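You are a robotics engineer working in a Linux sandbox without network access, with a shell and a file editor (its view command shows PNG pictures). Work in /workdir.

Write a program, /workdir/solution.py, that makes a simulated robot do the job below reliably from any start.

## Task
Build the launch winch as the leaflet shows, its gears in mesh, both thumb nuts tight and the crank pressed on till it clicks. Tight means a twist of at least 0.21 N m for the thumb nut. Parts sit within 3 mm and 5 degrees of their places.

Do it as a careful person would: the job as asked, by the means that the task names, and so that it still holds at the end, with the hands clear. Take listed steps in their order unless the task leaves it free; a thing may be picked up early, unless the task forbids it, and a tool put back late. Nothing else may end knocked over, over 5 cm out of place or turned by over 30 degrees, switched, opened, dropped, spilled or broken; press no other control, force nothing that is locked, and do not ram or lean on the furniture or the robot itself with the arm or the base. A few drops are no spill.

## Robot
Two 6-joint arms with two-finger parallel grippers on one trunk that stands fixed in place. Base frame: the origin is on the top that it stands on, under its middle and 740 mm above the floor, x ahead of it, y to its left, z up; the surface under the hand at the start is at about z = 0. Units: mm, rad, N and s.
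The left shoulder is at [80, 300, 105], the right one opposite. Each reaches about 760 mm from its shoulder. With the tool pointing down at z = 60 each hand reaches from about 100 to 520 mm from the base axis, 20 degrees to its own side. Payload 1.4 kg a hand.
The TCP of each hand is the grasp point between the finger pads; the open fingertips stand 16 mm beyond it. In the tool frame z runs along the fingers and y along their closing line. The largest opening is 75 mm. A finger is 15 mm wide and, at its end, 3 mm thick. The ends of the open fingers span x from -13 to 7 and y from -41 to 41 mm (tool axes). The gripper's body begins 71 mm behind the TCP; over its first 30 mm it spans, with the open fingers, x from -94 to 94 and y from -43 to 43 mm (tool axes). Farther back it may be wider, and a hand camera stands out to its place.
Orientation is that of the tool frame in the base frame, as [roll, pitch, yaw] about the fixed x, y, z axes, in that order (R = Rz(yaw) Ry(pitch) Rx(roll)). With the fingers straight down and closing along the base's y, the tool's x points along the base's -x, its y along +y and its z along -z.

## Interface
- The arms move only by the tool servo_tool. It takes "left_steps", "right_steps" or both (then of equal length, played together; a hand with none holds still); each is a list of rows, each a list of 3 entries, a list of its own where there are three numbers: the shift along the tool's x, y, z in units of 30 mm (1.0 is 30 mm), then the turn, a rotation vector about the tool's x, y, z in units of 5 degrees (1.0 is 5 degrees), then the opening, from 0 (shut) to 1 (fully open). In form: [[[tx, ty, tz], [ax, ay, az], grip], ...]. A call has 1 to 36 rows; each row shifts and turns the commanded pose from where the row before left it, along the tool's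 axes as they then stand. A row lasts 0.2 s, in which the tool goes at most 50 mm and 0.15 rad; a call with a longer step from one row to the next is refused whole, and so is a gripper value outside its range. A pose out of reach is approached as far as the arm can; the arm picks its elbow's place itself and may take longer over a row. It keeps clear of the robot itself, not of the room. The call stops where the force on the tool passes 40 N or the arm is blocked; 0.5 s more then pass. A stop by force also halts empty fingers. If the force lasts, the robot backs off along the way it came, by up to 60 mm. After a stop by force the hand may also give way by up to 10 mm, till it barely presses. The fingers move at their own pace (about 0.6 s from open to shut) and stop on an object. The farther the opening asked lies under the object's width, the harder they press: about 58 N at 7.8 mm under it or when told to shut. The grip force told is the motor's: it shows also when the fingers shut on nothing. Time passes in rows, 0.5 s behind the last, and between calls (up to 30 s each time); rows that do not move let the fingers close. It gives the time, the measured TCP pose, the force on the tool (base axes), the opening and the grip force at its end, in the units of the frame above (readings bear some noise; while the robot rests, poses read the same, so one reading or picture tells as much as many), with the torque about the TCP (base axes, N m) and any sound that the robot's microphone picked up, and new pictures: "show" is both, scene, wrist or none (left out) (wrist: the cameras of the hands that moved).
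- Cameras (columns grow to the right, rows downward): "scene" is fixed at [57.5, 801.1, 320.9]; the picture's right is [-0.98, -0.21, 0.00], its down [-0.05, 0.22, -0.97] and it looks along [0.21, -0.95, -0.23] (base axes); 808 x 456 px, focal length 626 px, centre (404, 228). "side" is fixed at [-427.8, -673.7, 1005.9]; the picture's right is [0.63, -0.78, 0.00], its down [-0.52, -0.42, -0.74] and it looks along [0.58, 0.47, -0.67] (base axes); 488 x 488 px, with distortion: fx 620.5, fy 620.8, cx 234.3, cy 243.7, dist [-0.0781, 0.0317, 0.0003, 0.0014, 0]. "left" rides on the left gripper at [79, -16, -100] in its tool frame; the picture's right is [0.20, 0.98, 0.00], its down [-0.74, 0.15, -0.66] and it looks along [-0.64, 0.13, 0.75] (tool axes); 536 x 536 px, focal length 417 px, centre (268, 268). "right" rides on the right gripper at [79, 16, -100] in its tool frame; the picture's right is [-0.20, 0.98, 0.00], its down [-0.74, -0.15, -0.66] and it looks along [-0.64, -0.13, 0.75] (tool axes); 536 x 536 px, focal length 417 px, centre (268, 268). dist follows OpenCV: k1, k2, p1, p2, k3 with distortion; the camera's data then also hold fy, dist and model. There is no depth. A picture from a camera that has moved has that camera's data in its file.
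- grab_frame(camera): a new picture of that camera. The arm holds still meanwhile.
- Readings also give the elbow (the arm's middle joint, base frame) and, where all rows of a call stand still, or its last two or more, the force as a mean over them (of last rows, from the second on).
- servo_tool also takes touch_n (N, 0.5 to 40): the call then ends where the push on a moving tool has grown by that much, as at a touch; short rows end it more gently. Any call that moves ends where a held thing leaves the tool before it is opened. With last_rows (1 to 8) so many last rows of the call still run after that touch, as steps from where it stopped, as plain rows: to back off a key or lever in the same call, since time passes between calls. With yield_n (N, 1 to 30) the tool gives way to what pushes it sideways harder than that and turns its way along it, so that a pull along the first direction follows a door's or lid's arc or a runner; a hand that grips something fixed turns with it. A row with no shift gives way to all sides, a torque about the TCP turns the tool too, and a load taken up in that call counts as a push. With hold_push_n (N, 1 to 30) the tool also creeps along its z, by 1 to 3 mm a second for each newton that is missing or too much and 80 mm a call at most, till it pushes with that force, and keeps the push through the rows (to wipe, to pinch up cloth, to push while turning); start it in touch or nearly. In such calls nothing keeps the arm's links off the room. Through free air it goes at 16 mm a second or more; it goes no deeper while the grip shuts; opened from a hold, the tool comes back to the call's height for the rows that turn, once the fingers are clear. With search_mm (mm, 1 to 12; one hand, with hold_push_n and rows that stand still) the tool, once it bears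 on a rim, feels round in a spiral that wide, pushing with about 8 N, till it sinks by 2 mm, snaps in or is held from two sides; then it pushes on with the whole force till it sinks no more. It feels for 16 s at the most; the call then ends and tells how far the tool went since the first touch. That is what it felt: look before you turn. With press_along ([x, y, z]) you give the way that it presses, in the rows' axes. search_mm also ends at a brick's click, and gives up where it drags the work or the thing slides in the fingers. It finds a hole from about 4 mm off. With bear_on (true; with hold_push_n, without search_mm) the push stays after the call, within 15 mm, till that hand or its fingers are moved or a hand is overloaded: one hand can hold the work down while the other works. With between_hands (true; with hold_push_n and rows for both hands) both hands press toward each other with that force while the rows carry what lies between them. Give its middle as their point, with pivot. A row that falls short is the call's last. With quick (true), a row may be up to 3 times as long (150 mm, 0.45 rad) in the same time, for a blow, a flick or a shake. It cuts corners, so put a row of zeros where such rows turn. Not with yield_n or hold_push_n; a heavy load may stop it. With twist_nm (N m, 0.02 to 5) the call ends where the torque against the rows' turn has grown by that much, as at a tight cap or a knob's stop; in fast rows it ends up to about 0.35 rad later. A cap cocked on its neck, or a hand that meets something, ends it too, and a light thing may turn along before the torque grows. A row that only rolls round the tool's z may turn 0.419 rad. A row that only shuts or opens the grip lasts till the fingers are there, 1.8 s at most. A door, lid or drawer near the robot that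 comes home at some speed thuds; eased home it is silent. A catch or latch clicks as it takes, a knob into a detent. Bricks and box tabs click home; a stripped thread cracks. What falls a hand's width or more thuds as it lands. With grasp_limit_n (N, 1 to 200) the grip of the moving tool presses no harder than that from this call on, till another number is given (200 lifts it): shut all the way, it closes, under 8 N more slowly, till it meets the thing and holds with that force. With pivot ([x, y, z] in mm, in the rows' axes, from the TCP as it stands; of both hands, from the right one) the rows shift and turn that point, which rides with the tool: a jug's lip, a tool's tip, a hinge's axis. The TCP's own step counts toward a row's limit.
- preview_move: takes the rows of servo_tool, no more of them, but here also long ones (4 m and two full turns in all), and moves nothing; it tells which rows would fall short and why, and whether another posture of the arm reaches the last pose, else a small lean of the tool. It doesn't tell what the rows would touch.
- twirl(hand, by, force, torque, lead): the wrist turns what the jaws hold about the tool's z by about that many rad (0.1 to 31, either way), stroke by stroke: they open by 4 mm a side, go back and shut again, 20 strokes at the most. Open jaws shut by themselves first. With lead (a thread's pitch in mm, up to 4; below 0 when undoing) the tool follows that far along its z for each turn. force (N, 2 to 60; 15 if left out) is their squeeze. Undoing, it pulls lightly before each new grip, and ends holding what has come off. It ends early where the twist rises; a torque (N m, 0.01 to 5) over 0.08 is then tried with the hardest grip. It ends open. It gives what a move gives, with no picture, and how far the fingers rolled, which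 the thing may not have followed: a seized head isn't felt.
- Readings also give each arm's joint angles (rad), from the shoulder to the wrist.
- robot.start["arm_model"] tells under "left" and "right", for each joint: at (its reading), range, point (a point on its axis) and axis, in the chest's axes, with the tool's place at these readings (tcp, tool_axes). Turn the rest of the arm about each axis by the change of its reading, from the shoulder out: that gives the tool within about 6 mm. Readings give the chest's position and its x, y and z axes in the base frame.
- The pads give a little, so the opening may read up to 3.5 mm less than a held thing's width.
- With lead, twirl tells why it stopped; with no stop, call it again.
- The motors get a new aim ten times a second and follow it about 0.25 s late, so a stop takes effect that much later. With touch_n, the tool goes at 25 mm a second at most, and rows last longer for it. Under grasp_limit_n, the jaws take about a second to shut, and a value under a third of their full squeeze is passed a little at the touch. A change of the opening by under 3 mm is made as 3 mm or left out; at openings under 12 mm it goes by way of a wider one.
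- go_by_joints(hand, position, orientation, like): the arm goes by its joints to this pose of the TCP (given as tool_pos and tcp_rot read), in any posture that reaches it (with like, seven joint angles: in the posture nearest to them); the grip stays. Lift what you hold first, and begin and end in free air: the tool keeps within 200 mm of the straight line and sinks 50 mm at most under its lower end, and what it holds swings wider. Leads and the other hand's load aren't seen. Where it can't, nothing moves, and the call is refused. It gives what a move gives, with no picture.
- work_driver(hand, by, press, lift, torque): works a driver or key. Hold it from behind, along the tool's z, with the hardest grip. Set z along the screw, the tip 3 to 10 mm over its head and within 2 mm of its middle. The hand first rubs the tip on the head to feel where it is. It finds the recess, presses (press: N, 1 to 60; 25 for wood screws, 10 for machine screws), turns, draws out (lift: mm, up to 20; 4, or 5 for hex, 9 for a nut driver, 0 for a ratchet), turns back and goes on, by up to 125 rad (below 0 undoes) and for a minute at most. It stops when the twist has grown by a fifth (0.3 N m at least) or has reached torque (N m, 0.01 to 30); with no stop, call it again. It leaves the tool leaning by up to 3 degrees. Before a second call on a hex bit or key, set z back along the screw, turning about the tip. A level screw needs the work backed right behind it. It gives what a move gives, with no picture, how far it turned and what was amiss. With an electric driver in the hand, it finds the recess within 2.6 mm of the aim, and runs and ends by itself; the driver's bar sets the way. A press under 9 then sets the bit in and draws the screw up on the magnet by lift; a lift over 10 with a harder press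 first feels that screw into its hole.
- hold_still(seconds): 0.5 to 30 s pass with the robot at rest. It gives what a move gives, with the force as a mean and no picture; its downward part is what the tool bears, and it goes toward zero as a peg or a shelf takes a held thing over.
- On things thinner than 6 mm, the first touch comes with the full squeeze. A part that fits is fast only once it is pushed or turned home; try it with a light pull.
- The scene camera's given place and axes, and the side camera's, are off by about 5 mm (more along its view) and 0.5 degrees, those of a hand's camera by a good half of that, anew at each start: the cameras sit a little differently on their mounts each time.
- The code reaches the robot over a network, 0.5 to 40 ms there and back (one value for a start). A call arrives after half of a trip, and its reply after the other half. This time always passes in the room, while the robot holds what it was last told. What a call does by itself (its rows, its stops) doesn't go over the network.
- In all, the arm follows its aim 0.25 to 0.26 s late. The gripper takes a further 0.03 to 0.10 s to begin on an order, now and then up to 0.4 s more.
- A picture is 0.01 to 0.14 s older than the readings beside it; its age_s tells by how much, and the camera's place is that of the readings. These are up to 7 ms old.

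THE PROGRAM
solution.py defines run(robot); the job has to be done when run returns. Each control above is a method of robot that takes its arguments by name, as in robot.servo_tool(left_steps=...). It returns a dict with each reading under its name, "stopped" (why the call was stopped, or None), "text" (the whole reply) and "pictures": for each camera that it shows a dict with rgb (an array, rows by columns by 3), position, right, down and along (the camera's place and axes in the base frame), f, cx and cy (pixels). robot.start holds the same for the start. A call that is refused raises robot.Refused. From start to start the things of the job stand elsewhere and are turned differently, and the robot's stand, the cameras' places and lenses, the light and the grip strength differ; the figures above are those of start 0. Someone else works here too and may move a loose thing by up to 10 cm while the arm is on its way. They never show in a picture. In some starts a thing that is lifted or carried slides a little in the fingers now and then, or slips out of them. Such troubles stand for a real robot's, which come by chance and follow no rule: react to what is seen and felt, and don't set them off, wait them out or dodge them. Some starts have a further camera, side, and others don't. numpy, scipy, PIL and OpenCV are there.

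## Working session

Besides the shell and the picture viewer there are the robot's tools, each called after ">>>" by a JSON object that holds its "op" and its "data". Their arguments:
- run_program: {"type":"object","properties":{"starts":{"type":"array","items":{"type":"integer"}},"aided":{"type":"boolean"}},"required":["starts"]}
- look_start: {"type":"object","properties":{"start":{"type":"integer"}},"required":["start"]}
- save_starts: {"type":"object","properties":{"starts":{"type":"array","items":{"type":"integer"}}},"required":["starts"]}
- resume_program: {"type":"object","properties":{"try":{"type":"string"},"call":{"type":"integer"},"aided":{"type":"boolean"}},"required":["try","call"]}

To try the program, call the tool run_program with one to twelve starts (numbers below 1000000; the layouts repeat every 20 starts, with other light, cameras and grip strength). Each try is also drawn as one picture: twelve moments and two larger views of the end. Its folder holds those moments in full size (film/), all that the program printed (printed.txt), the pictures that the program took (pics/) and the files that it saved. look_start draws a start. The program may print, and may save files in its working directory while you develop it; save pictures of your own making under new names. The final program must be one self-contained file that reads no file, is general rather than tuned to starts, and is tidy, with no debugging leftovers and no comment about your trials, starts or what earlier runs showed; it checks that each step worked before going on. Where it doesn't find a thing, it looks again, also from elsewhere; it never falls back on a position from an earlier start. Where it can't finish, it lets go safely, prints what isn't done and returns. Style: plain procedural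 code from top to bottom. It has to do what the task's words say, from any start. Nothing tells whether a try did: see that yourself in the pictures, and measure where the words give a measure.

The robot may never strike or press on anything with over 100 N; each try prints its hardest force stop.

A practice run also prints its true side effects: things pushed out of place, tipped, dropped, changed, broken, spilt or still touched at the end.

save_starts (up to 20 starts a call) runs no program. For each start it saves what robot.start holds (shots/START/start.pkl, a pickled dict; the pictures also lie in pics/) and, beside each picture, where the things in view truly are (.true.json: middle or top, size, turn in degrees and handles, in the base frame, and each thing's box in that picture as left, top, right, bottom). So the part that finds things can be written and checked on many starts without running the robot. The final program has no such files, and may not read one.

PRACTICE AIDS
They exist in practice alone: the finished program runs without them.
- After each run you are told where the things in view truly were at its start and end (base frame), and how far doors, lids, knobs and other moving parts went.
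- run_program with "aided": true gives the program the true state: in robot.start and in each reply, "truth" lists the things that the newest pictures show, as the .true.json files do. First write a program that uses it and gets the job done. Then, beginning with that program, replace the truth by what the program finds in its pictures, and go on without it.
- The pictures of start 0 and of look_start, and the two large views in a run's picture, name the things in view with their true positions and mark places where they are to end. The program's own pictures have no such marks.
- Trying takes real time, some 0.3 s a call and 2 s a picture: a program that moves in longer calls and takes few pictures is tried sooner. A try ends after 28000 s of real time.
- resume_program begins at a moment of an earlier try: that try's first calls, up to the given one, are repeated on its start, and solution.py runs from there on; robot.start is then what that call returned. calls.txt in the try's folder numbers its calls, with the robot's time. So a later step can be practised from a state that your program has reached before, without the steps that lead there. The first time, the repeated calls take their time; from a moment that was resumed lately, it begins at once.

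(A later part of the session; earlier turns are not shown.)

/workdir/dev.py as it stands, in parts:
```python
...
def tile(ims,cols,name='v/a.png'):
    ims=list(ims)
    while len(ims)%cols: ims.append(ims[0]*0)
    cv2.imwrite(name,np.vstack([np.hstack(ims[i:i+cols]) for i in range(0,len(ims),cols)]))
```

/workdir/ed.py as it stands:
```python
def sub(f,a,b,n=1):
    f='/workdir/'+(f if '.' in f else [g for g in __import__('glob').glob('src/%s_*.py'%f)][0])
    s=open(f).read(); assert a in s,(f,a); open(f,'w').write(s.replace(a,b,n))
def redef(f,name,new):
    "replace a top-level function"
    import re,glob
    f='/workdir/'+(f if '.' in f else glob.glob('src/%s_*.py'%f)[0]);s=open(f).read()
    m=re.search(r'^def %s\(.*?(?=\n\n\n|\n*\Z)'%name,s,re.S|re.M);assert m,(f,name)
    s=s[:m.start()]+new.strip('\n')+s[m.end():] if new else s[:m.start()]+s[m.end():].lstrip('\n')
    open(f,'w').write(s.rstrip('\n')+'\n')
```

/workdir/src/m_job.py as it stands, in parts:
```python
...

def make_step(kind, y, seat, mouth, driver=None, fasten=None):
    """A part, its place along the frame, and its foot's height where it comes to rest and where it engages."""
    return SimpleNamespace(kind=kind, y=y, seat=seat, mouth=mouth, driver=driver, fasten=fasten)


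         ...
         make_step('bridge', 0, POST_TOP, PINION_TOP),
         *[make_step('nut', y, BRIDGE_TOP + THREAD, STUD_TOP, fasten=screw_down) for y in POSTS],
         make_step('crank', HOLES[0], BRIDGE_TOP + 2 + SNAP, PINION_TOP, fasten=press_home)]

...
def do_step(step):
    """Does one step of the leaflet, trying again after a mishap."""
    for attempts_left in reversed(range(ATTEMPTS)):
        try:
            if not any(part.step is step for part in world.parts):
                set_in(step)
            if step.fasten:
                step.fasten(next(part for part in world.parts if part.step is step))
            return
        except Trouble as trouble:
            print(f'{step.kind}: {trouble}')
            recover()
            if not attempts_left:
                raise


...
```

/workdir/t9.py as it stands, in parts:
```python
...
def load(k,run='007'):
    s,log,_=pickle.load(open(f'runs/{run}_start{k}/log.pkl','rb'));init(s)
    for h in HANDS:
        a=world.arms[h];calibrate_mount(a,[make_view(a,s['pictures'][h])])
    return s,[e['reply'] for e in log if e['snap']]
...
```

>>> {"op": "run_program", "data": {"starts": [2,3,4,5,7,8,9,10,13,14,17,19], "aided": true}}

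```text
start 2: the program ran to its end; ended at 611 s after 352 calls; force stops 0; side effects: none; picture: runs/015_start2/film.png
truly, at the start (base frame, mm): steel axle middle [225.0, 90.0, 44.0], turned -90.0 degrees; steel axle middle [225.0, 54.0, 44.0], turned -90.0 degrees; steel axle middle [225.0, 18.0, 44.0], turned -90.0 degrees; pinion shaft middle [179.0, 81.0, 51.0], turned 66.0 degrees; short spacer middle [306.0, -412.0, 14.0], turned -165.0 degrees; tall spacer middle [216.0, -420.0, 18.0], turned 113.0 degrees; double gear middle [363.0, -464.0, 32.0], turned -3.0 degrees; double gear middle [316.0, 169.0, 25.0], turned 18.0 degrees; drum gear middle [434.0, -377.0, 23.0], turned -138.0 degrees; bridge plate middle [408.0, -160.0, 23.0], turned -90.0 degrees; thumb nut middle [455.0, -59.0, 16.0], turned -158.0 degrees; thumb nut middle [285.0, -464.0, 16.0], turned 57.0 degrees; winch crank middle [337.0, 6.0, 19.0], turned 178.0 degrees; duster middle [281.0, 364.0, 18.0], its own corners [[375.0, 416.0, 5.0], [372.0, 329.0, 10.0], [190.0, 357.0, 1.0], [243.0, 450.0, 1.0]], 25% lying open; winch board middle [320.0, -160.0, 11.0], turned -90.0 degrees; winch frame middle [285.0, -160.0, 51.0], turned -90.0 degrees
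truly, at the end (base frame, mm): steel axle middle [285.0, -223.0, 48.0], turned -91.0 degrees; steel axle middle [285.0, -143.0, 48.0], turned -61.0 degrees; steel axle middle [285.0, -183.0, 48.0], turned -118.0 degrees; pinion shaft middle [285.0, -103.0, 55.0], turned 59.0 degrees; short spacer middle [285.0, -183.0, 32.0], turned -63.0 degrees; tall spacer middle [285.0, -223.0, 36.0], turned 159.0 degrees; double gear middle [285.0, -143.0, 50.0], turned -38.0 degrees; double gear middle [285.0, -183.0, 54.0], turned -100.0 degrees; drum gear middle [285.0, -223.0, 59.0], turned -22.0 degrees; bridge plate middle [285.0, -160.0, 77.0], turned -90.0 degrees; thumb nut middle [285.0, -55.0, 95.0], turned -159.0 degrees; thumb nut middle [285.0, -464.0, 16.0], turned 57.0 degrees; winch crank middle [337.0, 6.0, 19.0], turned 178.0 degrees; winch frame middle [285.0, -160.0, 51.0], turned -90.0 degrees; winch board middle [320.0, -160.0, 11.0], turned -90.0 degrees; duster middle [281.0, 364.0, 18.0], its own corners [[375.0, 416.0, 5.0], [372.0, 329.0, 10.0], [190.0, 357.0, 1.0], [243.0, 450.0, 1.0]], 25% lying open
mps({k: v for k, v in vars(world).items() if k not in ('robot', 'reply')})
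                           ~~~~~~~~~~~~^^^^^^^^^^^^^^^^^^^^^^^^^^^^^^^^^^^^^^^^^^^^^^^^^^^^^^^^^^^^^^^^^^^^^^^
_pickle.PicklingError: Can't pickle <function screw_down at 0x7f03f2e7c720>: import of module '<run_path>' failed

real 1683 calls 352 clock 611

start 3: the program ran to its end; ended at 339 s after 167 calls; force stops 0; side effects: wi low is still touched; picture: runs/015_start3/film.png
truly, at the start (base frame, mm): steel axle middle [225.0, 90.0, 44.0], turned -90.0 degrees; steel axle middle [225.0, 54.0, 44.0], turned -90.0 degrees; steel axle middle [225.0, 18.0, 44.0], turned -90.0 degrees; pinion shaft middle [126.0, 166.0, 42.0], turned -37.0 degrees; short spacer middle [278.0, -407.0, 14.0], turned 155.0 degrees; tall spacer middle [215.0, -392.0, 18.0], turned -90.0 degrees; double gear middle [339.0, -474.0, 32.0], turned -144.0 degrees; double gear middle [281.0, 156.0, 27.0], turned 110.0 degrees; drum gear middle [300.0, -340.0, 23.0], turned -80.0 degrees; bridge plate middle [408.0, -160.0, 23.0], turned -90.0 degrees; thumb nut middle [355.0, -43.0, 16.0], turned 112.0 degrees; thumb nut middle [230.0, -446.0, 16.0], turned -90.0 degrees; winch crank middle [260.0, 2.0, 19.0], turned -75.0 degrees; duster middle [281.0, 364.0, 18.0], its own corners [[375.0, 416.0, 5.0], [372.0, 329.0, 10.0], [190.0, 357.0, 1.0], [243.0, 450.0, 1.0]], 25% lying open; winch board middle [320.0, -160.0, 11.0], turned -90.0 degrees; winch frame middle [285.0, -160.0, 51.0], turned -90.0 degrees
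truly, at the end (base frame, mm): steel axle middle [285.0, -223.0, 48.0], turned -136.0 degrees; steel axle middle [285.0, -183.0, 48.0], turned -120.0 degrees; steel axle middle [285.0, -143.0, 48.0], turned -75.0 degrees; pinion shaft middle [285.0, -103.0, 55.0], turned -105.0 degrees; short spacer middle [281.0, -411.0, 128.0], turned 156.0 degrees; tall spacer middle [215.0, -392.0, 18.0], turned -90.0 degrees; double gear middle [339.0, -474.0, 32.0], turned -144.0 degrees; double gear middle [281.0, 156.0, 27.0], turned 110.0 degrees; drum gear middle [300.0, -340.0, 23.0], turned -80.0 degrees; bridge plate middle [408.0, -160.0, 23.0], turned -90.0 degrees; thumb nut middle [355.0, -43.0, 16.0], turned 112.0 degrees; thumb nut middle [230.0, -446.0, 16.0], turned -90.0 degrees; winch crank middle [260.0, 2.0, 19.0], turned -75.0 degrees; duster middle [281.0, 364.0, 18.0], its own corners [[375.0, 416.0, 5.0], [372.0, 329.0, 10.0], [190.0, 357.0, 1.0], [243.0, 450.0, 1.0]], 25% lying open; teal t-shirt middle [293.0, -661.0, 32.0], its own corners (two of the hem, then the upper outer ends) [[214.0, -665.0, 1.0], [286.0, -657.0, 1.0], [342.0, -759.0, 1.0], [238.0, -584.0, 1.0]], the middle of its top edge [377.0, -683.0, 5.0], 21% lying open; winch frame middle [285.0, -160.0, 51.0], turned -90.0 degrees
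short spacer: the short spacer cannot be set down as it is held
r = f(*a, **k)
             ~^^^^^^^^^
  File "solution.py", line 2089, in recover
    set_aside(arm)
    ~~~~~~~~~^^^^^
  File "solution.py", line 1868, in set_aside
    raise Trouble(f'there is no room to set the {held.kind} down')
<run_path>.Trouble: there is no room to set the short spacer down

real 577 calls 167 clock 339

start 4: the program ran to its end; ended at 366 s after 172 calls; force stops 0; side effects: none; picture: runs/015_start4/film.png
truly, at the start (base frame, mm): steel axle middle [225.0, 190.0, 44.0], turned -90.0 degrees; steel axle middle [225.0, 154.0, 44.0], turned -90.0 degrees; steel axle middle [225.0, 118.0, 44.0], turned -90.0 degrees; pinion shaft middle [119.0, 221.0, 42.0], turned 90.0 degrees; short spacer middle [309.0, -336.0, 14.0], turned -4.0 degrees; tall spacer middle [215.0, -292.0, 18.0], turned -90.0 degrees; double gear middle [410.0, -367.0, 32.0], turned 98.0 degrees; double gear middle [286.0, 193.0, 27.0], turned -62.0 degrees; drum gear middle [300.0, -240.0, 23.0], turned -80.0 degrees; bridge plate middle [408.0, -60.0, 23.0], turned -90.0 degrees; thumb nut middle [356.0, -56.0, 16.0], turned 12.0 degrees; thumb nut middle [386.0, -304.0, 16.0], turned -169.0 degrees; winch crank middle [455.0, 140.0, 19.0], turned 89.0 degrees; duster middle [281.0, 464.0, 18.0], its own corners [[375.0, 516.0, 5.0], [372.0, 429.0, 10.0], [190.0, 457.0, 1.0], [243.0, 550.0, 1.0]], 25% lying open; winch frame middle [285.0, -60.0, 51.0], turned -90.0 degrees; winch board middle [320.0, -60.0, 11.0], turned -90.0 degrees
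truly, at the end (base frame, mm): steel axle middle [285.0, -123.0, 48.0], turned -76.0 degrees; steel axle middle [285.0, -83.0, 48.0], turned -165.0 degrees; steel axle middle [285.0, -43.0, 48.0], turned -150.0 degrees; pinion shaft middle [119.0, 221.0, 42.0], turned 90.0 degrees; short spacer middle [309.0, -336.0, 14.0], turned -4.0 degrees; tall spacer middle [215.0, -292.0, 18.0], turned -90.0 degrees; double gear middle [410.0, -367.0, 32.0], turned 98.0 degrees; double gear middle [286.0, 193.0, 27.0], turned -63.0 degrees; drum gear middle [300.0, -240.0, 23.0], turned -80.0 degrees; bridge plate middle [408.0, -60.0, 23.0], turned -90.0 degrees; thumb nut middle [356.0, -56.0, 16.0], turned 12.0 degrees; thumb nut middle [386.0, -304.0, 16.0], turned -169.0 degrees; winch crank middle [455.0, 140.0, 19.0], turned 89.0 degrees; duster middle [281.0, 464.0, 18.0], its own corners [[375.0, 516.0, 5.0], [372.0, 429.0, 10.0], [190.0, 457.0, 1.0], [243.0, 550.0, 1.0]], 25% lying open; winch frame middle [285.0, -60.0, 51.0], turned -90.0 degrees; winch board middle [320.0, -60.0, 11.0], turned -90.0 degrees
pinion: the arm fell short
pinion: the arm fell short
pinion: the arm fell short
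pinion: the arm fell short
^^^^^^
  File "solution.py", line 883, in travel
    follow(arm, tool)
    ~~~~~~^^^^^^^^^^^
  File "solution.py", line 2137, in g
    try: r = f(*a, **k)
             ~^^^^^^^^^
  File "solution.py", line 898, in follow
    raise Trouble('the arm fell short')
<run_path>.Trouble: the arm fell short

real 581 calls 172 clock 366

start 5: the program ran to its end; ended at 748 s after 427 calls; force stops 0; side effects: none; picture: runs/015_start5/film.png
truly, at the start (base frame, mm): steel axle middle [225.0, 190.0, 44.0], turned -90.0 degrees; steel axle middle [225.0, 154.0, 44.0], turned -90.0 degrees; steel axle middle [225.0, 118.0, 44.0], turned -90.0 degrees; pinion shaft middle [125.0, 119.0, 42.0], turned -96.0 degrees; short spacer middle [276.0, -319.0, 14.0], turned -63.0 degrees; tall spacer middle [213.0, -318.0, 18.0], turned -170.0 degrees; double gear middle [353.0, -319.0, 32.0], turned 5.0 degrees; double gear middle [285.0, 182.0, 27.0], turned 49.0 degrees; drum gear middle [300.0, -240.0, 23.0], turned -80.0 degrees; bridge plate middle [408.0, -60.0, 23.0], turned -90.0 degrees; thumb nut middle [356.0, -50.0, 16.0], turned 124.0 degrees; thumb nut middle [454.0, -363.0, 16.0], turned 78.0 degrees; winch crank middle [425.0, 110.0, 19.0], turned 4.0 degrees; duster middle [281.0, 464.0, 18.0], its own corners [[375.0, 516.0, 5.0], [372.0, 429.0, 10.0], [190.0, 457.0, 1.0], [243.0, 550.0, 1.0]], 25% lying open; winch leaflet middle [595.0, -110.0, 133.0], turned -88.0 degrees; winch frame middle [285.0, -60.0, 51.0], turned -90.0 degrees
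truly, at the end (base frame, mm): steel axle middle [285.0, -123.0, 48.0], turned -102.0 degrees; steel axle middle [285.0, -83.0, 48.0], turned -105.0 degrees; steel axle middle [285.0, -43.0, 48.0], turned -61.0 degrees; pinion shaft middle [285.0, -3.0, 55.0], turned 0.0 degrees; short spacer middle [285.0, -83.0, 32.0], turned 71.0 degrees; tall spacer middle [285.0, -123.0, 36.0], turned -167.0 degrees; double gear middle [285.0, -43.0, 50.0], turned -51.0 degrees; double gear middle [285.0, -83.0, 54.0], turned -30.0 degrees; drum gear middle [285.0, -123.0, 59.0], turned 26.0 degrees; bridge plate middle [285.0, -61.0, 77.0], turned -90.0 degrees; thumb nut middle [285.0, 45.0, 95.0], turned 93.0 degrees; thumb nut middle [454.0, -363.0, 16.0], turned 78.0 degrees; winch crank middle [425.0, 110.0, 19.0], turned 4.0 degrees; winch frame middle [285.0, -60.0, 51.0], turned -90.0 degrees; winch board middle [320.0, -60.0, 11.0], turned -90.0 degrees; duster middle [281.0, 464.0, 18.0], its own corners [[375.0, 516.0, 5.0], [372.0, 429.0, 10.0], [190.0, 457.0, 1.0], [243.0, 550.0, 1.0]], 25% lying open
short spacer: the short spacer cannot be taken as it lies
mps({k: v for k, v in vars(world).items() if k not in ('robot', 'reply')})
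                           ~~~~~~~~~~~~^^^^^^^^^^^^^^^^^^^^^^^^^^^^^^^^^^^^^^^^^^^^^^^^^^^^^^^^^^^^^^^^^^^^^^^
_pickle.PicklingError: Can't pickle <function screw_down at 0x7f14e87ec720>: import of module '<run_path>' failed

real 1875 calls 427 clock 748

start 7: the program ran to its end; ended at 98 s after 33 calls; force stops 0; side effects: none; picture: runs/015_start7/film.png
truly, at the start (base frame, mm): steel axle middle [225.0, -10.0, 44.0], turned -90.0 degrees; steel axle middle [225.0, -46.0, 44.0], turned -90.0 degrees; steel axle middle [225.0, -82.0, 44.0], turned -90.0 degrees; pinion shaft middle [162.0, 52.0, 42.0], turned 129.0 degrees; short spacer middle [219.0, -504.0, 14.0], turned -148.0 degrees; tall spacer middle [268.0, -512.0, 18.0], turned 158.0 degrees; double gear middle [415.0, -578.0, 32.0], turned -115.0 degrees; double gear middle [372.0, 55.0, 27.0], turned -73.0 degrees; drum gear middle [380.0, -476.0, 23.0], turned -80.0 degrees; bridge plate middle [408.0, -260.0, 23.0], turned -90.0 degrees; thumb nut middle [453.0, -334.0, 16.0], turned 152.0 degrees; thumb nut middle [294.0, -578.0, 16.0], turned -70.0 degrees; winch crank middle [456.0, -70.0, 19.0], turned 149.0 degrees; winch board middle [320.0, -260.0, 11.0], turned -90.0 degrees; duster middle [281.0, 264.0, 18.0], its own corners [[375.0, 316.0, 5.0], [372.0, 229.0, 10.0], [190.0, 257.0, 1.0], [243.0, 350.0, 1.0]], 25% lying open; winch frame middle [285.0, -260.0, 51.0], turned -90.0 degrees
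truly, at the end (base frame, mm): steel axle middle [225.0, -10.0, 44.0], turned -90.0 degrees; steel axle middle [225.0, -46.0, 44.0], turned -90.0 degrees; steel axle middle [225.0, -82.0, 44.0], turned -90.0 degrees; pinion shaft middle [162.0, 52.0, 42.0], turned 129.0 degrees; short spacer middle [219.0, -504.0, 14.0], turned -148.0 degrees; tall spacer middle [268.0, -512.0, 18.0], turned 158.0 degrees; double gear middle [415.0, -578.0, 32.0], turned -115.0 degrees; double gear middle [372.0, 55.0, 27.0], turned -73.0 degrees; drum gear middle [380.0, -476.0, 23.0], turned -80.0 degrees; bridge plate middle [408.0, -260.0, 23.0], turned -90.0 degrees; thumb nut middle [453.0, -334.0, 16.0], turned 152.0 degrees; thumb nut middle [294.0, -578.0, 16.0], turned -70.0 degrees; winch crank middle [456.0, -70.0, 19.0], turned 149.0 degrees; duster middle [281.0, 264.0, 18.0], its own corners [[375.0, 316.0, 5.0], [372.0, 229.0, 10.0], [190.0, 257.0, 1.0], [243.0, 350.0, 1.0]], 25% lying open; winch frame middle [285.0, -260.0, 51.0], turned -90.0 degrees; red tape gun middle [364.0, 619.0, 29.0], turned 10.0 degrees
163, in run
    job()
    ~~~^^
  File "solution.py", line 2178, in job
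    get_bearings(); survey(); world.done = 0; mark('survey')
    ~~~~~~~~~~~~^^
  File "solution.py", line 1356, in get_bearings
    raise Trouble('the frame is not to be found')
<run_path>.Trouble: the frame is not to be found

real 189 calls 33 clock 98

start 8: the program ran to its end; ended at 763 s after 432 calls; force stops 0; side effects: none; picture: runs/015_start8/film.png
truly, at the start (base frame, mm): steel axle middle [225.0, 90.0, 44.0], turned -90.0 degrees; steel axle middle [225.0, 54.0, 44.0], turned -90.0 degrees; steel axle middle [225.0, 18.0, 44.0], turned -90.0 degrees; pinion shaft middle [197.0, 156.0, 51.0], turned -156.0 degrees; short spacer middle [295.0, -404.0, 14.0], turned 59.0 degrees; tall spacer middle [222.0, -434.0, 18.0], turned 171.0 degrees; double gear middle [419.0, -407.0, 32.0], turned 2.0 degrees; double gear middle [363.0, 118.0, 27.0], turned 123.0 degrees; drum gear middle [269.0, -332.0, 23.0], turned 174.0 degrees; bridge plate middle [408.0, -160.0, 23.0], turned -90.0 degrees; thumb nut middle [358.0, -129.0, 16.0], turned -161.0 degrees; thumb nut middle [265.0, -489.0, 9.0], turned 41.0 degrees; winch crank middle [455.0, -95.0, 19.0], turned -123.0 degrees; duster middle [281.0, 364.0, 18.0], its own corners [[375.0, 416.0, 5.0], [372.0, 329.0, 10.0], [190.0, 357.0, 1.0], [243.0, 450.0, 1.0]], 25% lying open; winch board middle [320.0, -160.0, 11.0], turned -90.0 degrees; winch frame middle [285.0, -160.0, 51.0], turned -90.0 degrees
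truly, at the end (base frame, mm): steel axle middle [285.0, -183.0, 48.0], turned -119.0 degrees; steel axle middle [285.0, -223.0, 48.0], turned -90.0 degrees; steel axle middle [285.0, -143.0, 48.0], turned -149.0 degrees; pinion shaft middle [285.0, -103.0, 55.0], turned 105.0 degrees; short spacer middle [285.0, -183.0, 32.0], turned -90.0 degrees; tall spacer middle [285.0, -223.0, 36.0], turned -145.0 degrees; double gear middle [285.0, -143.0, 50.0], turned -83.0 degrees; double gear middle [285.0, -183.0, 54.0], turned 74.0 degrees; drum gear middle [285.0, -223.0, 59.0], turned -45.0 degrees; bridge plate middle [285.0, -160.0, 77.0], turned -90.0 degrees; thumb nut middle [285.0, -55.0, 95.0], turned 172.0 degrees; thumb nut middle [265.0, -490.0, 9.0], turned 41.0 degrees; winch crank middle [455.0, -95.0, 19.0], turned -122.0 degrees; winch frame middle [285.0, -160.0, 51.0], turned -90.0 degrees; winch board middle [320.0, -160.0, 11.0], turned -90.0 degrees; duster middle [281.0, 364.0, 18.0], its own corners [[375.0, 416.0, 5.0], [372.0, 329.0, 10.0], [190.0, 357.0, 1.0], [243.0, 450.0, 1.0]], 25% lying open
short spacer: the short spacer is not in the fingers
mps({k: v for k, v in vars(world).items() if k not in ('robot', 'reply')})
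                           ~~~~~~~~~~~~^^^^^^^^^^^^^^^^^^^^^^^^^^^^^^^^^^^^^^^^^^^^^^^^^^^^^^^^^^^^^^^^^^^^^^^
_pickle.PicklingError: Can't pickle <function screw_down at 0x7f0f9e27c720>: import of module '<run_path>' failed

real 1871 calls 432 clock 762

start 9: the simulator could not run this start; take another

start 10: the program ran to its end; ended at 287 s after 140 calls; force stops 0; side effects: none; picture: runs/015_start10/film.png
truly, at the start (base frame, mm): steel axle middle [175.0, 190.0, 44.0], turned -90.0 degrees; steel axle middle [175.0, 154.0, 44.0], turned -90.0 degrees; steel axle middle [175.0, 118.0, 44.0], turned -90.0 degrees; pinion shaft middle [23.0, 150.0, 42.0], turned 155.0 degrees; short spacer middle [172.0, -269.0, 14.0], turned 101.0 degrees; tall spacer middle [173.0, -321.0, 18.0], turned 21.0 degrees; double gear middle [259.0, -372.0, 32.0], turned 143.0 degrees; double gear middle [252.0, 180.0, 27.0], turned -85.0 degrees; drum gear middle [298.0, -229.0, 23.0], turned -92.0 degrees; bridge plate middle [358.0, -60.0, 23.0], turned -90.0 degrees; thumb nut middle [399.0, 36.0, 16.0], turned 96.0 degrees; thumb nut middle [377.0, -390.0, 9.0], turned 140.0 degrees; winch crank middle [301.0, 65.0, 19.0], turned -51.0 degrees; duster middle [231.0, 464.0, 18.0], its own corners [[325.0, 516.0, 5.0], [322.0, 429.0, 10.0], [140.0, 457.0, 1.0], [193.0, 550.0, 1.0]], 25% lying open; winch leaflet middle [541.0, -47.0, 133.0], turned -91.0 degrees; winch board middle [270.0, -60.0, 11.0], turned -90.0 degrees
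truly, at the end (base frame, mm): steel axle middle [235.0, -123.0, 48.0], turned -166.0 degrees; steel axle middle [235.0, -83.0, 48.0], turned -105.0 degrees; steel axle middle [235.0, -43.0, 48.0], turned -60.0 degrees; pinion shaft middle [23.0, 150.0, 42.0], turned 155.0 degrees; short spacer middle [172.0, -269.0, 14.0], turned 101.0 degrees; tall spacer middle [173.0, -321.0, 18.0], turned 21.0 degrees; double gear middle [259.0, -372.0, 32.0], turned 143.0 degrees; double gear middle [252.0, 180.0, 27.0], turned -85.0 degrees; drum gear middle [298.0, -229.0, 23.0], turned -92.0 degrees; bridge plate middle [358.0, -60.0, 23.0], turned -90.0 degrees; thumb nut middle [399.0, 36.0, 16.0], turned 96.0 degrees; thumb nut middle [377.0, -390.0, 9.0], turned 140.0 degrees; winch crank middle [301.0, 64.0, 19.0], turned -51.0 degrees; teal t-shirt middle [243.0, -561.0, 32.0], its own corners (two of the hem, then the upper outer ends) [[164.0, -565.0, 1.0], [236.0, -557.0, 1.0], [292.0, -659.0, 1.0], [188.0, -484.0, 1.0]], the middle of its top edge [327.0, -583.0, 5.0], 21% lying open; winch frame middle [235.0, -60.0, 51.0], turned -90.0 degrees; winch board middle [270.0, -60.0, 11.0], turned -90.0 degrees
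pinion: the arm was stopped: stopped in row 9 (left hand): the arm was blocked (arm near the robot's body); the commanded pose is now the measured one
pinion: the arm fell short
pinion: the arm fell short
pinion: the arm fell short
^^^^^^
  File "solution.py", line 883, in travel
    follow(arm, tool)
    ~~~~~~^^^^^^^^^^^
  File "solution.py", line 2137, in g
    try: r = f(*a, **k)
             ~^^^^^^^^^
  File "solution.py", line 898, in follow
    raise Trouble('the arm fell short')
<run_path>.Trouble: the arm fell short

real 512 calls 140 clock 287

start 13: the program ran to its end; ended at 735 s after 400 calls; force stops 0; side effects: none; picture: runs/015_start13/film.png
truly, at the start (base frame, mm): steel axle middle [225.0, 90.0, 44.0], turned -90.0 degrees; steel axle middle [225.0, 54.0, 44.0], turned -90.0 degrees; steel axle middle [225.0, 18.0, 44.0], turned -90.0 degrees; pinion shaft middle [53.0, 87.0, 42.0], turned -63.0 degrees; short spacer middle [239.0, -392.0, 14.0], turned -67.0 degrees; tall spacer middle [301.0, -409.0, 18.0], turned 170.0 degrees; double gear middle [467.0, -453.0, 32.0], turned -24.0 degrees; double gear middle [303.0, 104.0, 27.0], turned -40.0 degrees; drum gear middle [349.0, -339.0, 23.0], turned -173.0 degrees; bridge plate middle [408.0, -160.0, 23.0], turned -90.0 degrees; thumb nut middle [334.0, -10.0, 16.0], turned 78.0 degrees; thumb nut middle [250.0, -458.0, 16.0], turned 148.0 degrees; winch crank middle [359.0, -227.0, 19.0], turned -120.0 degrees; duster middle [281.0, 364.0, 18.0], its own corners [[375.0, 416.0, 5.0], [372.0, 329.0, 10.0], [190.0, 357.0, 1.0], [243.0, 450.0, 1.0]], 25% lying open; winch board middle [320.0, -160.0, 11.0], turned -90.0 degrees; winch frame middle [285.0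, -160.0, 51.0], turned -90.0 degrees
truly, at the end (base frame, mm): steel axle middle [285.0, -223.0, 48.0], turned -136.0 degrees; steel axle middle [285.0, -183.0, 48.0], turned -119.0 degrees; steel axle middle [285.0, -143.0, 48.0], turned -63.0 degrees; pinion shaft middle [285.0, -103.0, 55.0], turned -164.0 degrees; short spacer middle [285.0, -183.0, 32.0], turned 24.0 degrees; tall spacer middle [285.0, -223.0, 36.0], turned -157.0 degrees; double gear middle [285.0, -143.0, 50.0], turned -8.0 degrees; double gear middle [285.0, -183.0, 54.0], turned -62.0 degrees; drum gear middle [285.0, -223.0, 59.0], turned -102.0 degrees; bridge plate middle [286.0, -160.0, 77.0], turned -90.0 degrees; thumb nut middle [285.0, -55.0, 95.0], turned 33.0 degrees; thumb nut middle [250.0, -458.0, 16.0], turned 148.0 degrees; winch crank middle [359.0, -227.0, 19.0], turned -120.0 degrees; winch frame middle [285.0, -160.0, 51.0], turned -90.0 degrees; winch board middle [320.0, -160.0, 11.0], turned -90.0 degrees; duster middle [281.0, 364.0, 18.0], its own corners [[375.0, 416.0, 5.0], [372.0, 329.0, 10.0], [190.0, 357.0, 1.0], [243.0, 450.0, 1.0]], 25% lying open
mps({k: v for k, v in vars(world).items() if k not in ('robot', 'reply')})
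                           ~~~~~~~~~~~~^^^^^^^^^^^^^^^^^^^^^^^^^^^^^^^^^^^^^^^^^^^^^^^^^^^^^^^^^^^^^^^^^^^^^^^
_pickle.PicklingError: Can't pickle <function screw_down at 0x7f0ca8e78720>: import of module '<run_path>' failed

real 1811 calls 400 clock 735

start 14: the program ran to its end; ended at 719 s after 377 calls; force stops 0; side effects: none; picture: runs/015_start14/film.png
truly, at the start (base frame, mm): steel axle middle [225.0, 90.0, 44.0], turned -90.0 degrees; steel axle middle [225.0, 54.0, 44.0], turned -90.0 degrees; steel axle middle [225.0, 18.0, 44.0], turned -90.0 degrees; pinion shaft middle [108.0, 170.0, 42.0], turned 132.0 degrees; short spacer middle [207.0, -348.0, 14.0], turned 150.0 degrees; tall spacer middle [272.0, -410.0, 18.0], turned -58.0 degrees; double gear middle [374.0, -454.0, 32.0], turned -119.0 degrees; double gear middle [340.0, 150.0, 27.0], turned -140.0 degrees; drum gear middle [300.0, -340.0, 23.0], turned -80.0 degrees; bridge plate middle [408.0, -160.0, 23.0], turned -90.0 degrees; thumb nut middle [277.0, 13.0, 16.0], turned 3.0 degrees; thumb nut middle [230.0, -446.0, 16.0], turned -90.0 degrees; winch crank middle [446.0, -70.0, 19.0], turned -62.0 degrees; duster middle [281.0, 364.0, 18.0], its own corners [[375.0, 416.0, 5.0], [372.0, 329.0, 10.0], [190.0, 357.0, 1.0], [243.0, 450.0, 1.0]], 25% lying open; winch board middle [320.0, -160.0, 11.0], turned -90.0 degrees; winch frame middle [285.0, -160.0, 51.0], turned -90.0 degrees
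truly, at the end (base frame, mm): steel axle middle [285.0, -223.0, 48.0], turned -135.0 degrees; steel axle middle [285.0, -183.0, 48.0], turned -118.0 degrees; steel axle middle [285.0, -143.0, 48.0], turned -150.0 degrees; pinion shaft middle [285.0, -103.0, 55.0], turned 45.0 degrees; tall spacer middle [285.0, -223.0, 36.0], turned -24.0 degrees; double gear middle [285.0, -143.0, 50.0], turned -160.0 degrees; double gear middle [285.0, -183.0, 54.0], turned -176.0 degrees; drum gear middle [285.0, -223.0, 59.0], turned 63.0 degrees; bridge plate middle [285.0, -160.0, 77.0], turned -90.0 degrees; thumb nut middle [278.0, 55.0, 16.0], turned -19.0 degrees; thumb nut middle [285.0, -55.0, 95.0], turned -75.0 degrees; winch crank middle [446.0, -70.0, 19.0], turned -62.0 degrees; winch frame middle [285.0, -160.0, 51.0], turned -90.0 degrees; winch board middle [320.0, -160.0, 11.0], turned -90.0 degrees; duster middle [281.0, 364.0, 18.0], its own corners [[375.0, 416.0, 5.0], [372.0, 329.0, 10.0], [190.0, 357.0, 1.0], [243.0, 450.0, 1.0]], 25% lying open; winch leaflet middle [590.0, -176.0, 133.0], turned -88.0 degrees
nut: the arm was stopped: stopped in row 6 (right hand): the held thing left the tool; the commanded pose is now the measured one
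mps({k: v for k, v in vars(world).items() if k not in ('robot', 'reply')})
                           ~~~~~~~~~~~~^^^^^^^^^^^^^^^^^^^^^^^^^^^^^^^^^^^^^^^^^^^^^^^^^^^^^^^^^^^^^^^^^^^^^^^
_pickle.PicklingError: Can't pickle <function screw_down at 0x7fd0d55e8720>: import of module '<run_path>' failed

real 1796 calls 377 clock 720

start 17: the program ran to its end; ended at 925 s after 311 calls; force stops 0; side effects: none; picture: runs/015_start17/film.png
truly, at the start (base frame, mm): steel axle middle [175.0, 90.0, 44.0], turned -90.0 degrees; steel axle middle [175.0, 54.0, 44.0], turned -90.0 degrees; steel axle middle [175.0, 18.0, 44.0], turned -90.0 degrees; pinion shaft middle [59.0, 94.0, 42.0], turned 69.0 degrees; short spacer middle [170.0, -391.0, 14.0], turned -106.0 degrees; tall spacer middle [226.0, -439.0, 18.0], turned 86.0 degrees; double gear middle [294.0, -427.0, 32.0], turned -7.0 degrees; double gear middle [254.0, 122.0, 27.0], turned 20.0 degrees; drum gear middle [394.0, -330.0, 23.0], turned -87.0 degrees; bridge plate middle [358.0, -160.0, 23.0], turned -90.0 degrees; thumb nut middle [264.0, 36.0, 16.0], turned -54.0 degrees; thumb nut middle [399.0, -443.0, 16.0], turned 149.0 degrees; winch crank middle [323.0, 43.0, 19.0], turned 169.0 degrees; winch leaflet middle [545.0, -186.0, 133.0], turned -92.0 degrees; duster middle [231.0, 364.0, 18.0], its own corners [[325.0, 416.0, 5.0], [322.0, 329.0, 10.0], [140.0, 357.0, 1.0], [193.0, 450.0, 1.0]], 25% lying open; winch board middle [270.0, -160.0, 11.0], turned -90.0 degrees
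truly, at the end (base frame, mm): steel axle middle [250.0, -43.0, 32.0], turned -172.0 degrees; steel axle middle [235.0, -183.0, 48.0], turned -104.0 degrees; steel axle middle [235.0, -143.0, 48.0], turned -146.0 degrees; pinion shaft middle [59.0, 94.0, 42.0], turned 69.0 degrees; short spacer middle [170.0, -391.0, 14.0], turned -106.0 degrees; tall spacer middle [226.0, -439.0, 18.0], turned 86.0 degrees; double gear middle [294.0, -427.0, 32.0], turned -7.0 degrees; double gear middle [254.0, 122.0, 27.0], turned 20.0 degrees; drum gear middle [394.0, -330.0, 23.0], turned -87.0 degrees; bridge plate middle [358.0, -160.0, 23.0], turned -90.0 degrees; thumb nut middle [264.0, 36.0, 16.0], turned -54.0 degrees; thumb nut middle [399.0, -443.0, 16.0], turned 149.0 degrees; winch crank middle [323.0, 43.0, 19.0], turned 169.0 degrees; duster middle [231.0, 364.0, 18.0], its own corners [[325.0, 416.0, 5.0], [322.0, 329.0, 10.0], [140.0, 357.0, 1.0], [193.0, 450.0, 1.0]], 25% lying open; red tape gun middle [314.0, 719.0, 29.0], turned 10.0 degrees; winch frame middle [235.0, -160.0, 51.0], turned -90.0 degrees
axle: the arm was stopped: stopped in row 10 (right hand): the held thing left the tool; the commanded pose is now the measured one
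axle: no axle is to be found
axle: no axle is to be found
axle: no axle is to be found
axle: no axle is to be found

  File "solution.py", line 2048, in set_in
    arm = fetch(step.kind, goal)
  File "solution.py", line 2027, in fetch
    part = locate(kind, goal_pose(goal)[:3, 3])
  File "solution.py", line 1428, in locate
    raise Trouble(f'no {kind} is to be found')
<run_path>.Trouble: no axle is to be found

real 1889 calls 311 clock 925

start 19: the program ran to its end; ended at 626 s after 332 calls; force stops 0; side effects: none; picture: runs/015_start19/film.png
truly, at the start (base frame, mm): steel axle middle [175.0, 140.0, 44.0], turned -90.0 degrees; steel axle middle [175.0, 104.0, 44.0], turned -90.0 degrees; steel axle middle [175.0, 68.0, 44.0], turned -90.0 degrees; pinion shaft middle [71.0, 126.0, 42.0], turned 178.0 degrees; short spacer middle [165.0, -288.0, 14.0], turned -90.0 degrees; tall spacer middle [183.0, -330.0, 18.0], turned -114.0 degrees; double gear middle [314.0, -438.0, 30.0], turned 102.0 degrees; double gear middle [307.0, 159.0, 27.0], turned 100.0 degrees; drum gear middle [250.0, -290.0, 23.0], turned -80.0 degrees; bridge plate middle [358.0, -110.0, 23.0], turned -90.0 degrees; thumb nut middle [213.0, 55.0, 16.0], turned 123.0 degrees; thumb nut middle [243.0, -407.0, 16.0], turned -43.0 degrees; winch crank middle [334.0, 57.0, 19.0], turned -134.0 degrees; duster middle [231.0, 414.0, 18.0], its own corners [[325.0, 466.0, 5.0], [322.0, 379.0, 10.0], [140.0, 407.0, 1.0], [193.0, 500.0, 1.0]], 25% lying open; winch board middle [270.0, -110.0, 11.0], turned -90.0 degrees; winch frame middle [235.0, -110.0, 51.0], turned -90.0 degrees
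truly, at the end (base frame, mm): steel axle middle [235.0, -93.0, 48.0], turned -119.0 degrees; steel axle middle [235.0, -173.0, 48.0], turned -105.0 degrees; steel axle middle [235.0, -133.0, 48.0], turned -105.0 degrees; pinion shaft middle [235.0, -53.0, 55.0], turned -90.0 degrees; short spacer middle [235.0, -133.0, 32.0], turned 12.0 degrees; tall spacer middle [235.0, -173.0, 36.0], turned -110.0 degrees; double gear middle [235.0, -93.0, 50.0], turned -154.0 degrees; double gear middle [235.0, -133.0, 54.0], turned 130.0 degrees; drum gear middle [235.0, -173.0, 59.0], turned 21.0 degrees; bridge plate middle [358.0, -110.0, 23.0], turned -90.0 degrees; thumb nut middle [213.0, 55.0, 16.0], turned 123.0 degrees; thumb nut middle [243.0, -407.0, 16.0], turned -44.0 degrees; winch crank middle [334.0, 57.0, 19.0], turned -134.0 degrees; winch board middle [270.0, -110.0, 11.0], turned -90.0 degrees; winch frame middle [235.0, -110.0, 51.0], turned -90.0 degrees; duster middle [231.0, 414.0, 18.0], its own corners [[325.0, 466.0, 5.0], [322.0, 379.0, 10.0], [140.0, 407.0, 1.0], [193.0, 500.0, 1.0]], 25% lying open
short spacer: the short spacer cannot be set down as it is held
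short spacer: the short spacer is not where it was
bridge: the bridge cannot be taken as it lies
bridge: the bridge cannot be taken as it lies
bridge: the bridge cannot be taken as it lies
bridge: the bridge cannot be taken as it lies
line 2137, in g
    try: r = f(*a, **k)
             ~^^^^^^^^^
  File "solution.py", line 2048, in set_in
    arm = fetch(step.kind, goal)
  File "solution.py", line 2037, in fetch
    raise Trouble(f'the {kind} cannot be taken as it lies')
<run_path>.Trouble: the bridge cannot be taken as it lies

real 1685 calls 332 clock 626
```

```bash
cd /workdir && export OMP_NUM_THREADS=1
python3 - <<'P'
from ed import *
sub('m',"driver=None, fasten=None)","driver=None)")
sub('m',"driver=driver, fasten=fasten)","driver=driver)")
sub('m',", fasten=screw_down)",")")
sub('m',", fasten=press_home)]",")]\nFASTEN = {'nut': screw_down, 'crank': press_home}")
sub('m',"""            if step.fasten:
                step.fasten(next""","""            if step.kind in FASTEN:
                FASTEN[step.kind](next""")
P
./tr 015_start7 0 40; python3 vw.py 015_start7 2,4,6,8,10,12 0 nodraw
```

```text
#1 follow r [220.7 -491.5 185.0 | 7.7 -9.2 yaw 130.0] miss 2.0 F[0.8 -0.2 0.8] w75.1
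#2 follow l [225.0 14.2 145.0 | 0.0 0.0 yaw -170.0] miss 3.7 F[1.5 -1.3 0.7] w75.1
#3 look l pic 3 NOREG tool [224.0 10.8 143.8 | -0.1 -0.3 yaw -170.3]
#4 follow l [245.0 -20.4 175.0 | 7.4 -13.0 yaw 84.1] miss 4.4 F[-0.4 1.7 -0.4] w75.1
#5 look l pic 4 NOREG tool [244.7 -16.1 174.0 | 7.0 -12.2 yaw 85.1]
#6 follow l [259.2 132.9 210.0 | 11.4 -9.6 yaw -115.5] miss 4.7 F[-0.4 -1.2 -0.3] w75.1
#7 look l pic 5 NOREG tool [263.4 131.7 211.3 | 12.5 -9.7 yaw -116.6]
#8 follow l [220.7 491.5 185.0 | 7.7 9.2 yaw -130.0] miss 3.6 F[0.1 -0.3 -0.5] w75.1
#9 follow r [320.0 -300.0 210.0 | 15.0 0.0 yaw 75.5] miss 3.4 F[0.6 0.5 1.4] w75.1
#10 look r pic 6 NOREG tool [320.3 -303.1 210.7 | 16.0 -0.4 yaw 76.0]
#11 follow r [220.7 -491.5 185.0 | 7.7 -9.2 yaw 130.0] miss 5.3 F[-1.4 1.4 -1.1] w75.1
#12 follow l [320.0 300.0 210.0 | 15.0 0.0 yaw -75.5] miss 3.5 F[0.8 0.9 -0.2] w75.1
#13 look l pic 7 NOREG tool [317.5 301.3 208.6 | 15.0 0.6 yaw -75.7]
#14 follow l [117.3 -25.0 145.0 | 0.0 0.0 yaw 170.0] miss 6.1 F[-0.5 1.8 -0.4] w75.1
#15 look l pic 8 NOREG tool [114.9 -29.3 148.3 | -0.3 -0.7 yaw 170.5]
#16 follow l [138.1 -143.2 140.0 | 3.4 -19.7 yaw 100.0] miss 2.9 F[0.2 2.1 -0.5] w75.1
#17 look l pic 9 NOREG tool [137.5 -140.5 139.8 | 3.3 -19.0 yaw 100.0]
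#18 follow l [285.0 -89.7 140.0 | 9.8 -17.2 yaw 120.0] miss 2.8 F[-1.2 3.5 -0.8] w75.1
#19 look l pic 10 NOREG tool [286.1 -91.9 141.3 | 9.9 -17.7 yaw 119.7]
#20 follow l [220.7 491.5 185.0 | 7.7 9.2 yaw -130.0] miss 2.7 F[0.2 0.7 1.2] w75.1
#21 follow r [259.2 -467.1 210.0 | 11.4 -9.6 yaw 35.5] miss 2.9 F[-0.4 -0.6 1.2] w75.1
#22 look r pic 11 NOREG tool [260.0 -469.6 210.0 | 11.2 -10.4 yaw 36.3]
#23 follow r [220.7 -491.5 185.0 | 7.7 -9.2 yaw 130.0] miss 6.7 F[-1.2 0.6 -0.3] w75.1
#24 follow l [259.2 467.1 210.0 | 11.4 9.6 yaw -35.5] miss 1.6 F[1. 0.5 1.8] w75.1
#25 look l pic 12 NOREG tool [259.2 468.8 210.0 | 11.3 9.9 yaw -35.6]
#26 follow l [304.3 211.1 210.0 | 14.1 -5.1 yaw -95.5] miss 4.4 F[-0.4 1.2 -1.3] w75.1
#27 look l pic 13 NOREG tool [306.3 211.0 213.8 | 14.7 -5.3 yaw -94.8]
#28 follow l [343.4 62.2 175.0 | 11.4 -9.6 yaw 175.9] miss 4.1 F[-0.6 1.2 -1.2] w75.1
#29 look l pic 14 NOREG tool [340.0 60.2 175.8 | 10.6 -9.9 yaw 176.1]
#30 follow l [190.0 74.8 210.0 | 7.4 -13.0 yaw -135.5] miss 5.2 F[0.6 -0.7 0.7] w75.1
#31 look l pic 15 NOREG tool [193.7 75.1 206.5 | 8.5 -12.6 yaw -136.1]
#32 follow l [304.3 388.9 210.0 | 14.1 5.1 yaw -55.5] miss 2.7 F[0.5 0.1 0.6] w75.1
#33 look l pic 16 NOREG tool [301.8 390.5 208.3 | 13.5 5.2 yaw -55.8]
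#33 Traceback (most recent call last):
 File "solution.py", line 2163, in run
 job()
 ~~~^^
 File "solution.py", line 2178, in job
 get_bearings(); survey(); world.done = 0; mark('survey')
 ~~~~~~~~~~~~^^
 File "solution.py", line 1356, in get_bearings
 raise Trouble('the frame is not to be found')
<run_path>.Trouble: the frame is not to be found

3 False []
5 False []
7 False []
10 False []
10 False []
13 False []
```

View /workdir/v/a.png

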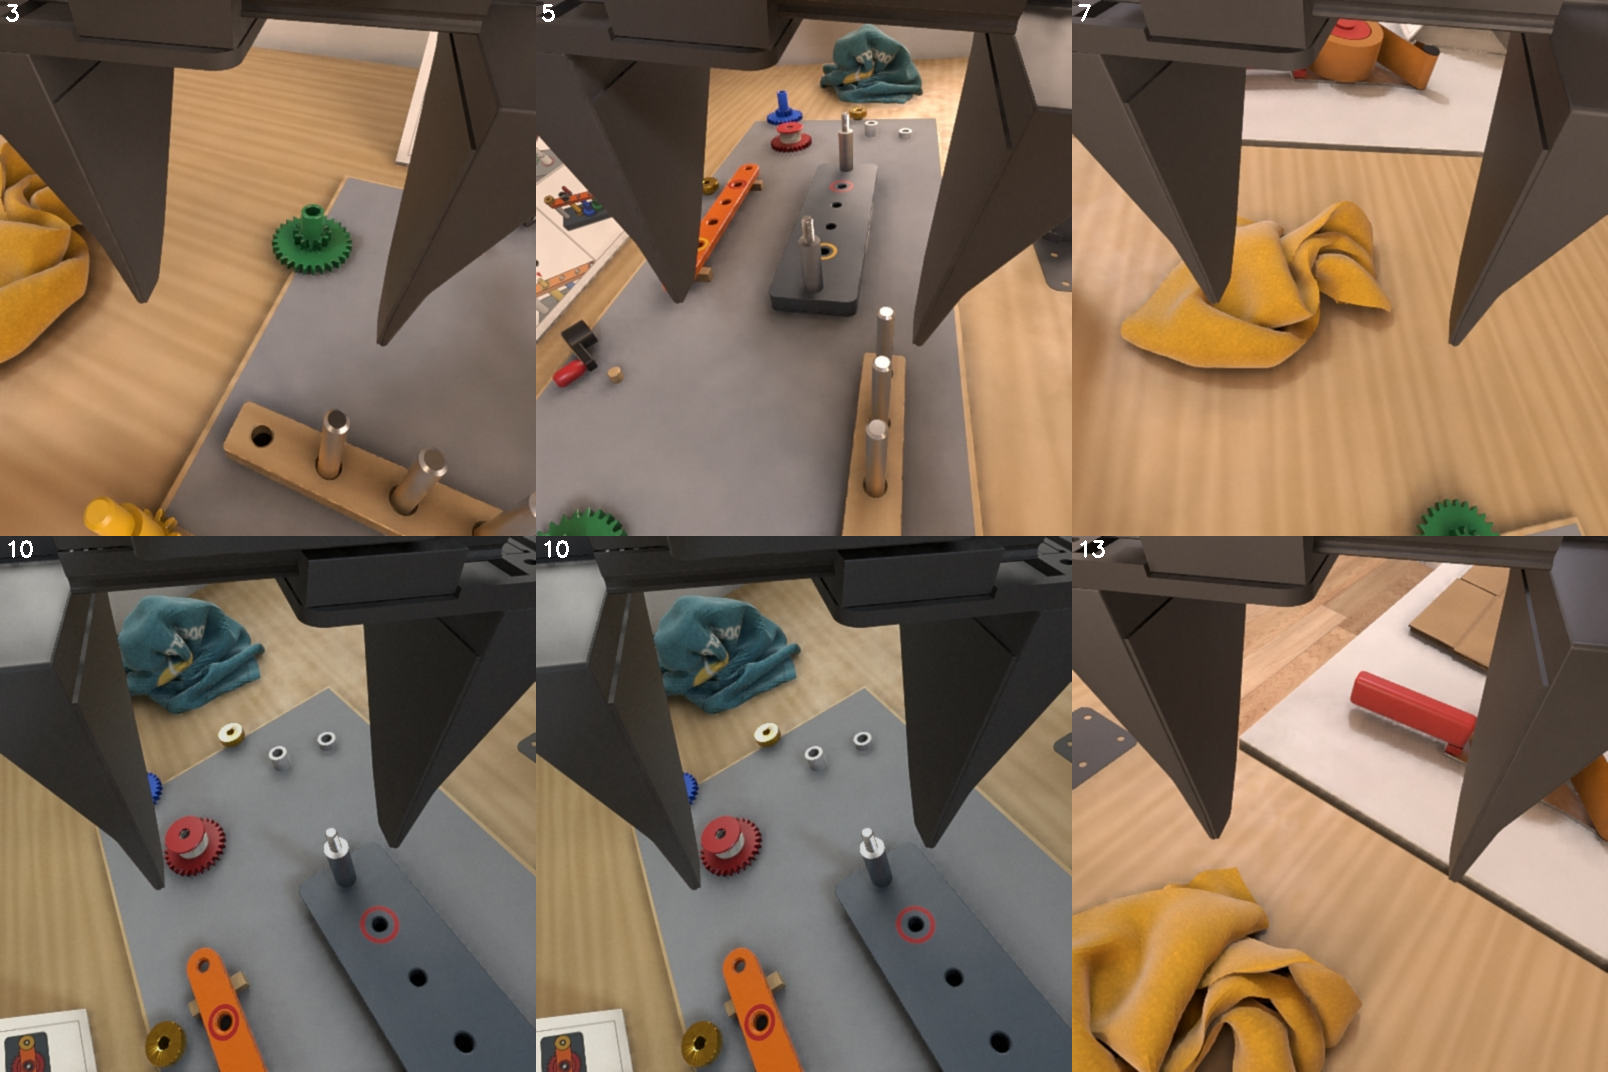

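```bash
cd /workdir && export OMP_NUM_THREADS=1 && python3 - <<'P'
from dev import *
ims=[]
for s in (7,6,10,3):
    st=pickle.load(open(f'shots/{s}/start.pkl','rb'));ims.append(st['pictures']['scene']['rgb'][:,:,::-1])
tile(ims,2)
P
```

```text
(no output)
```

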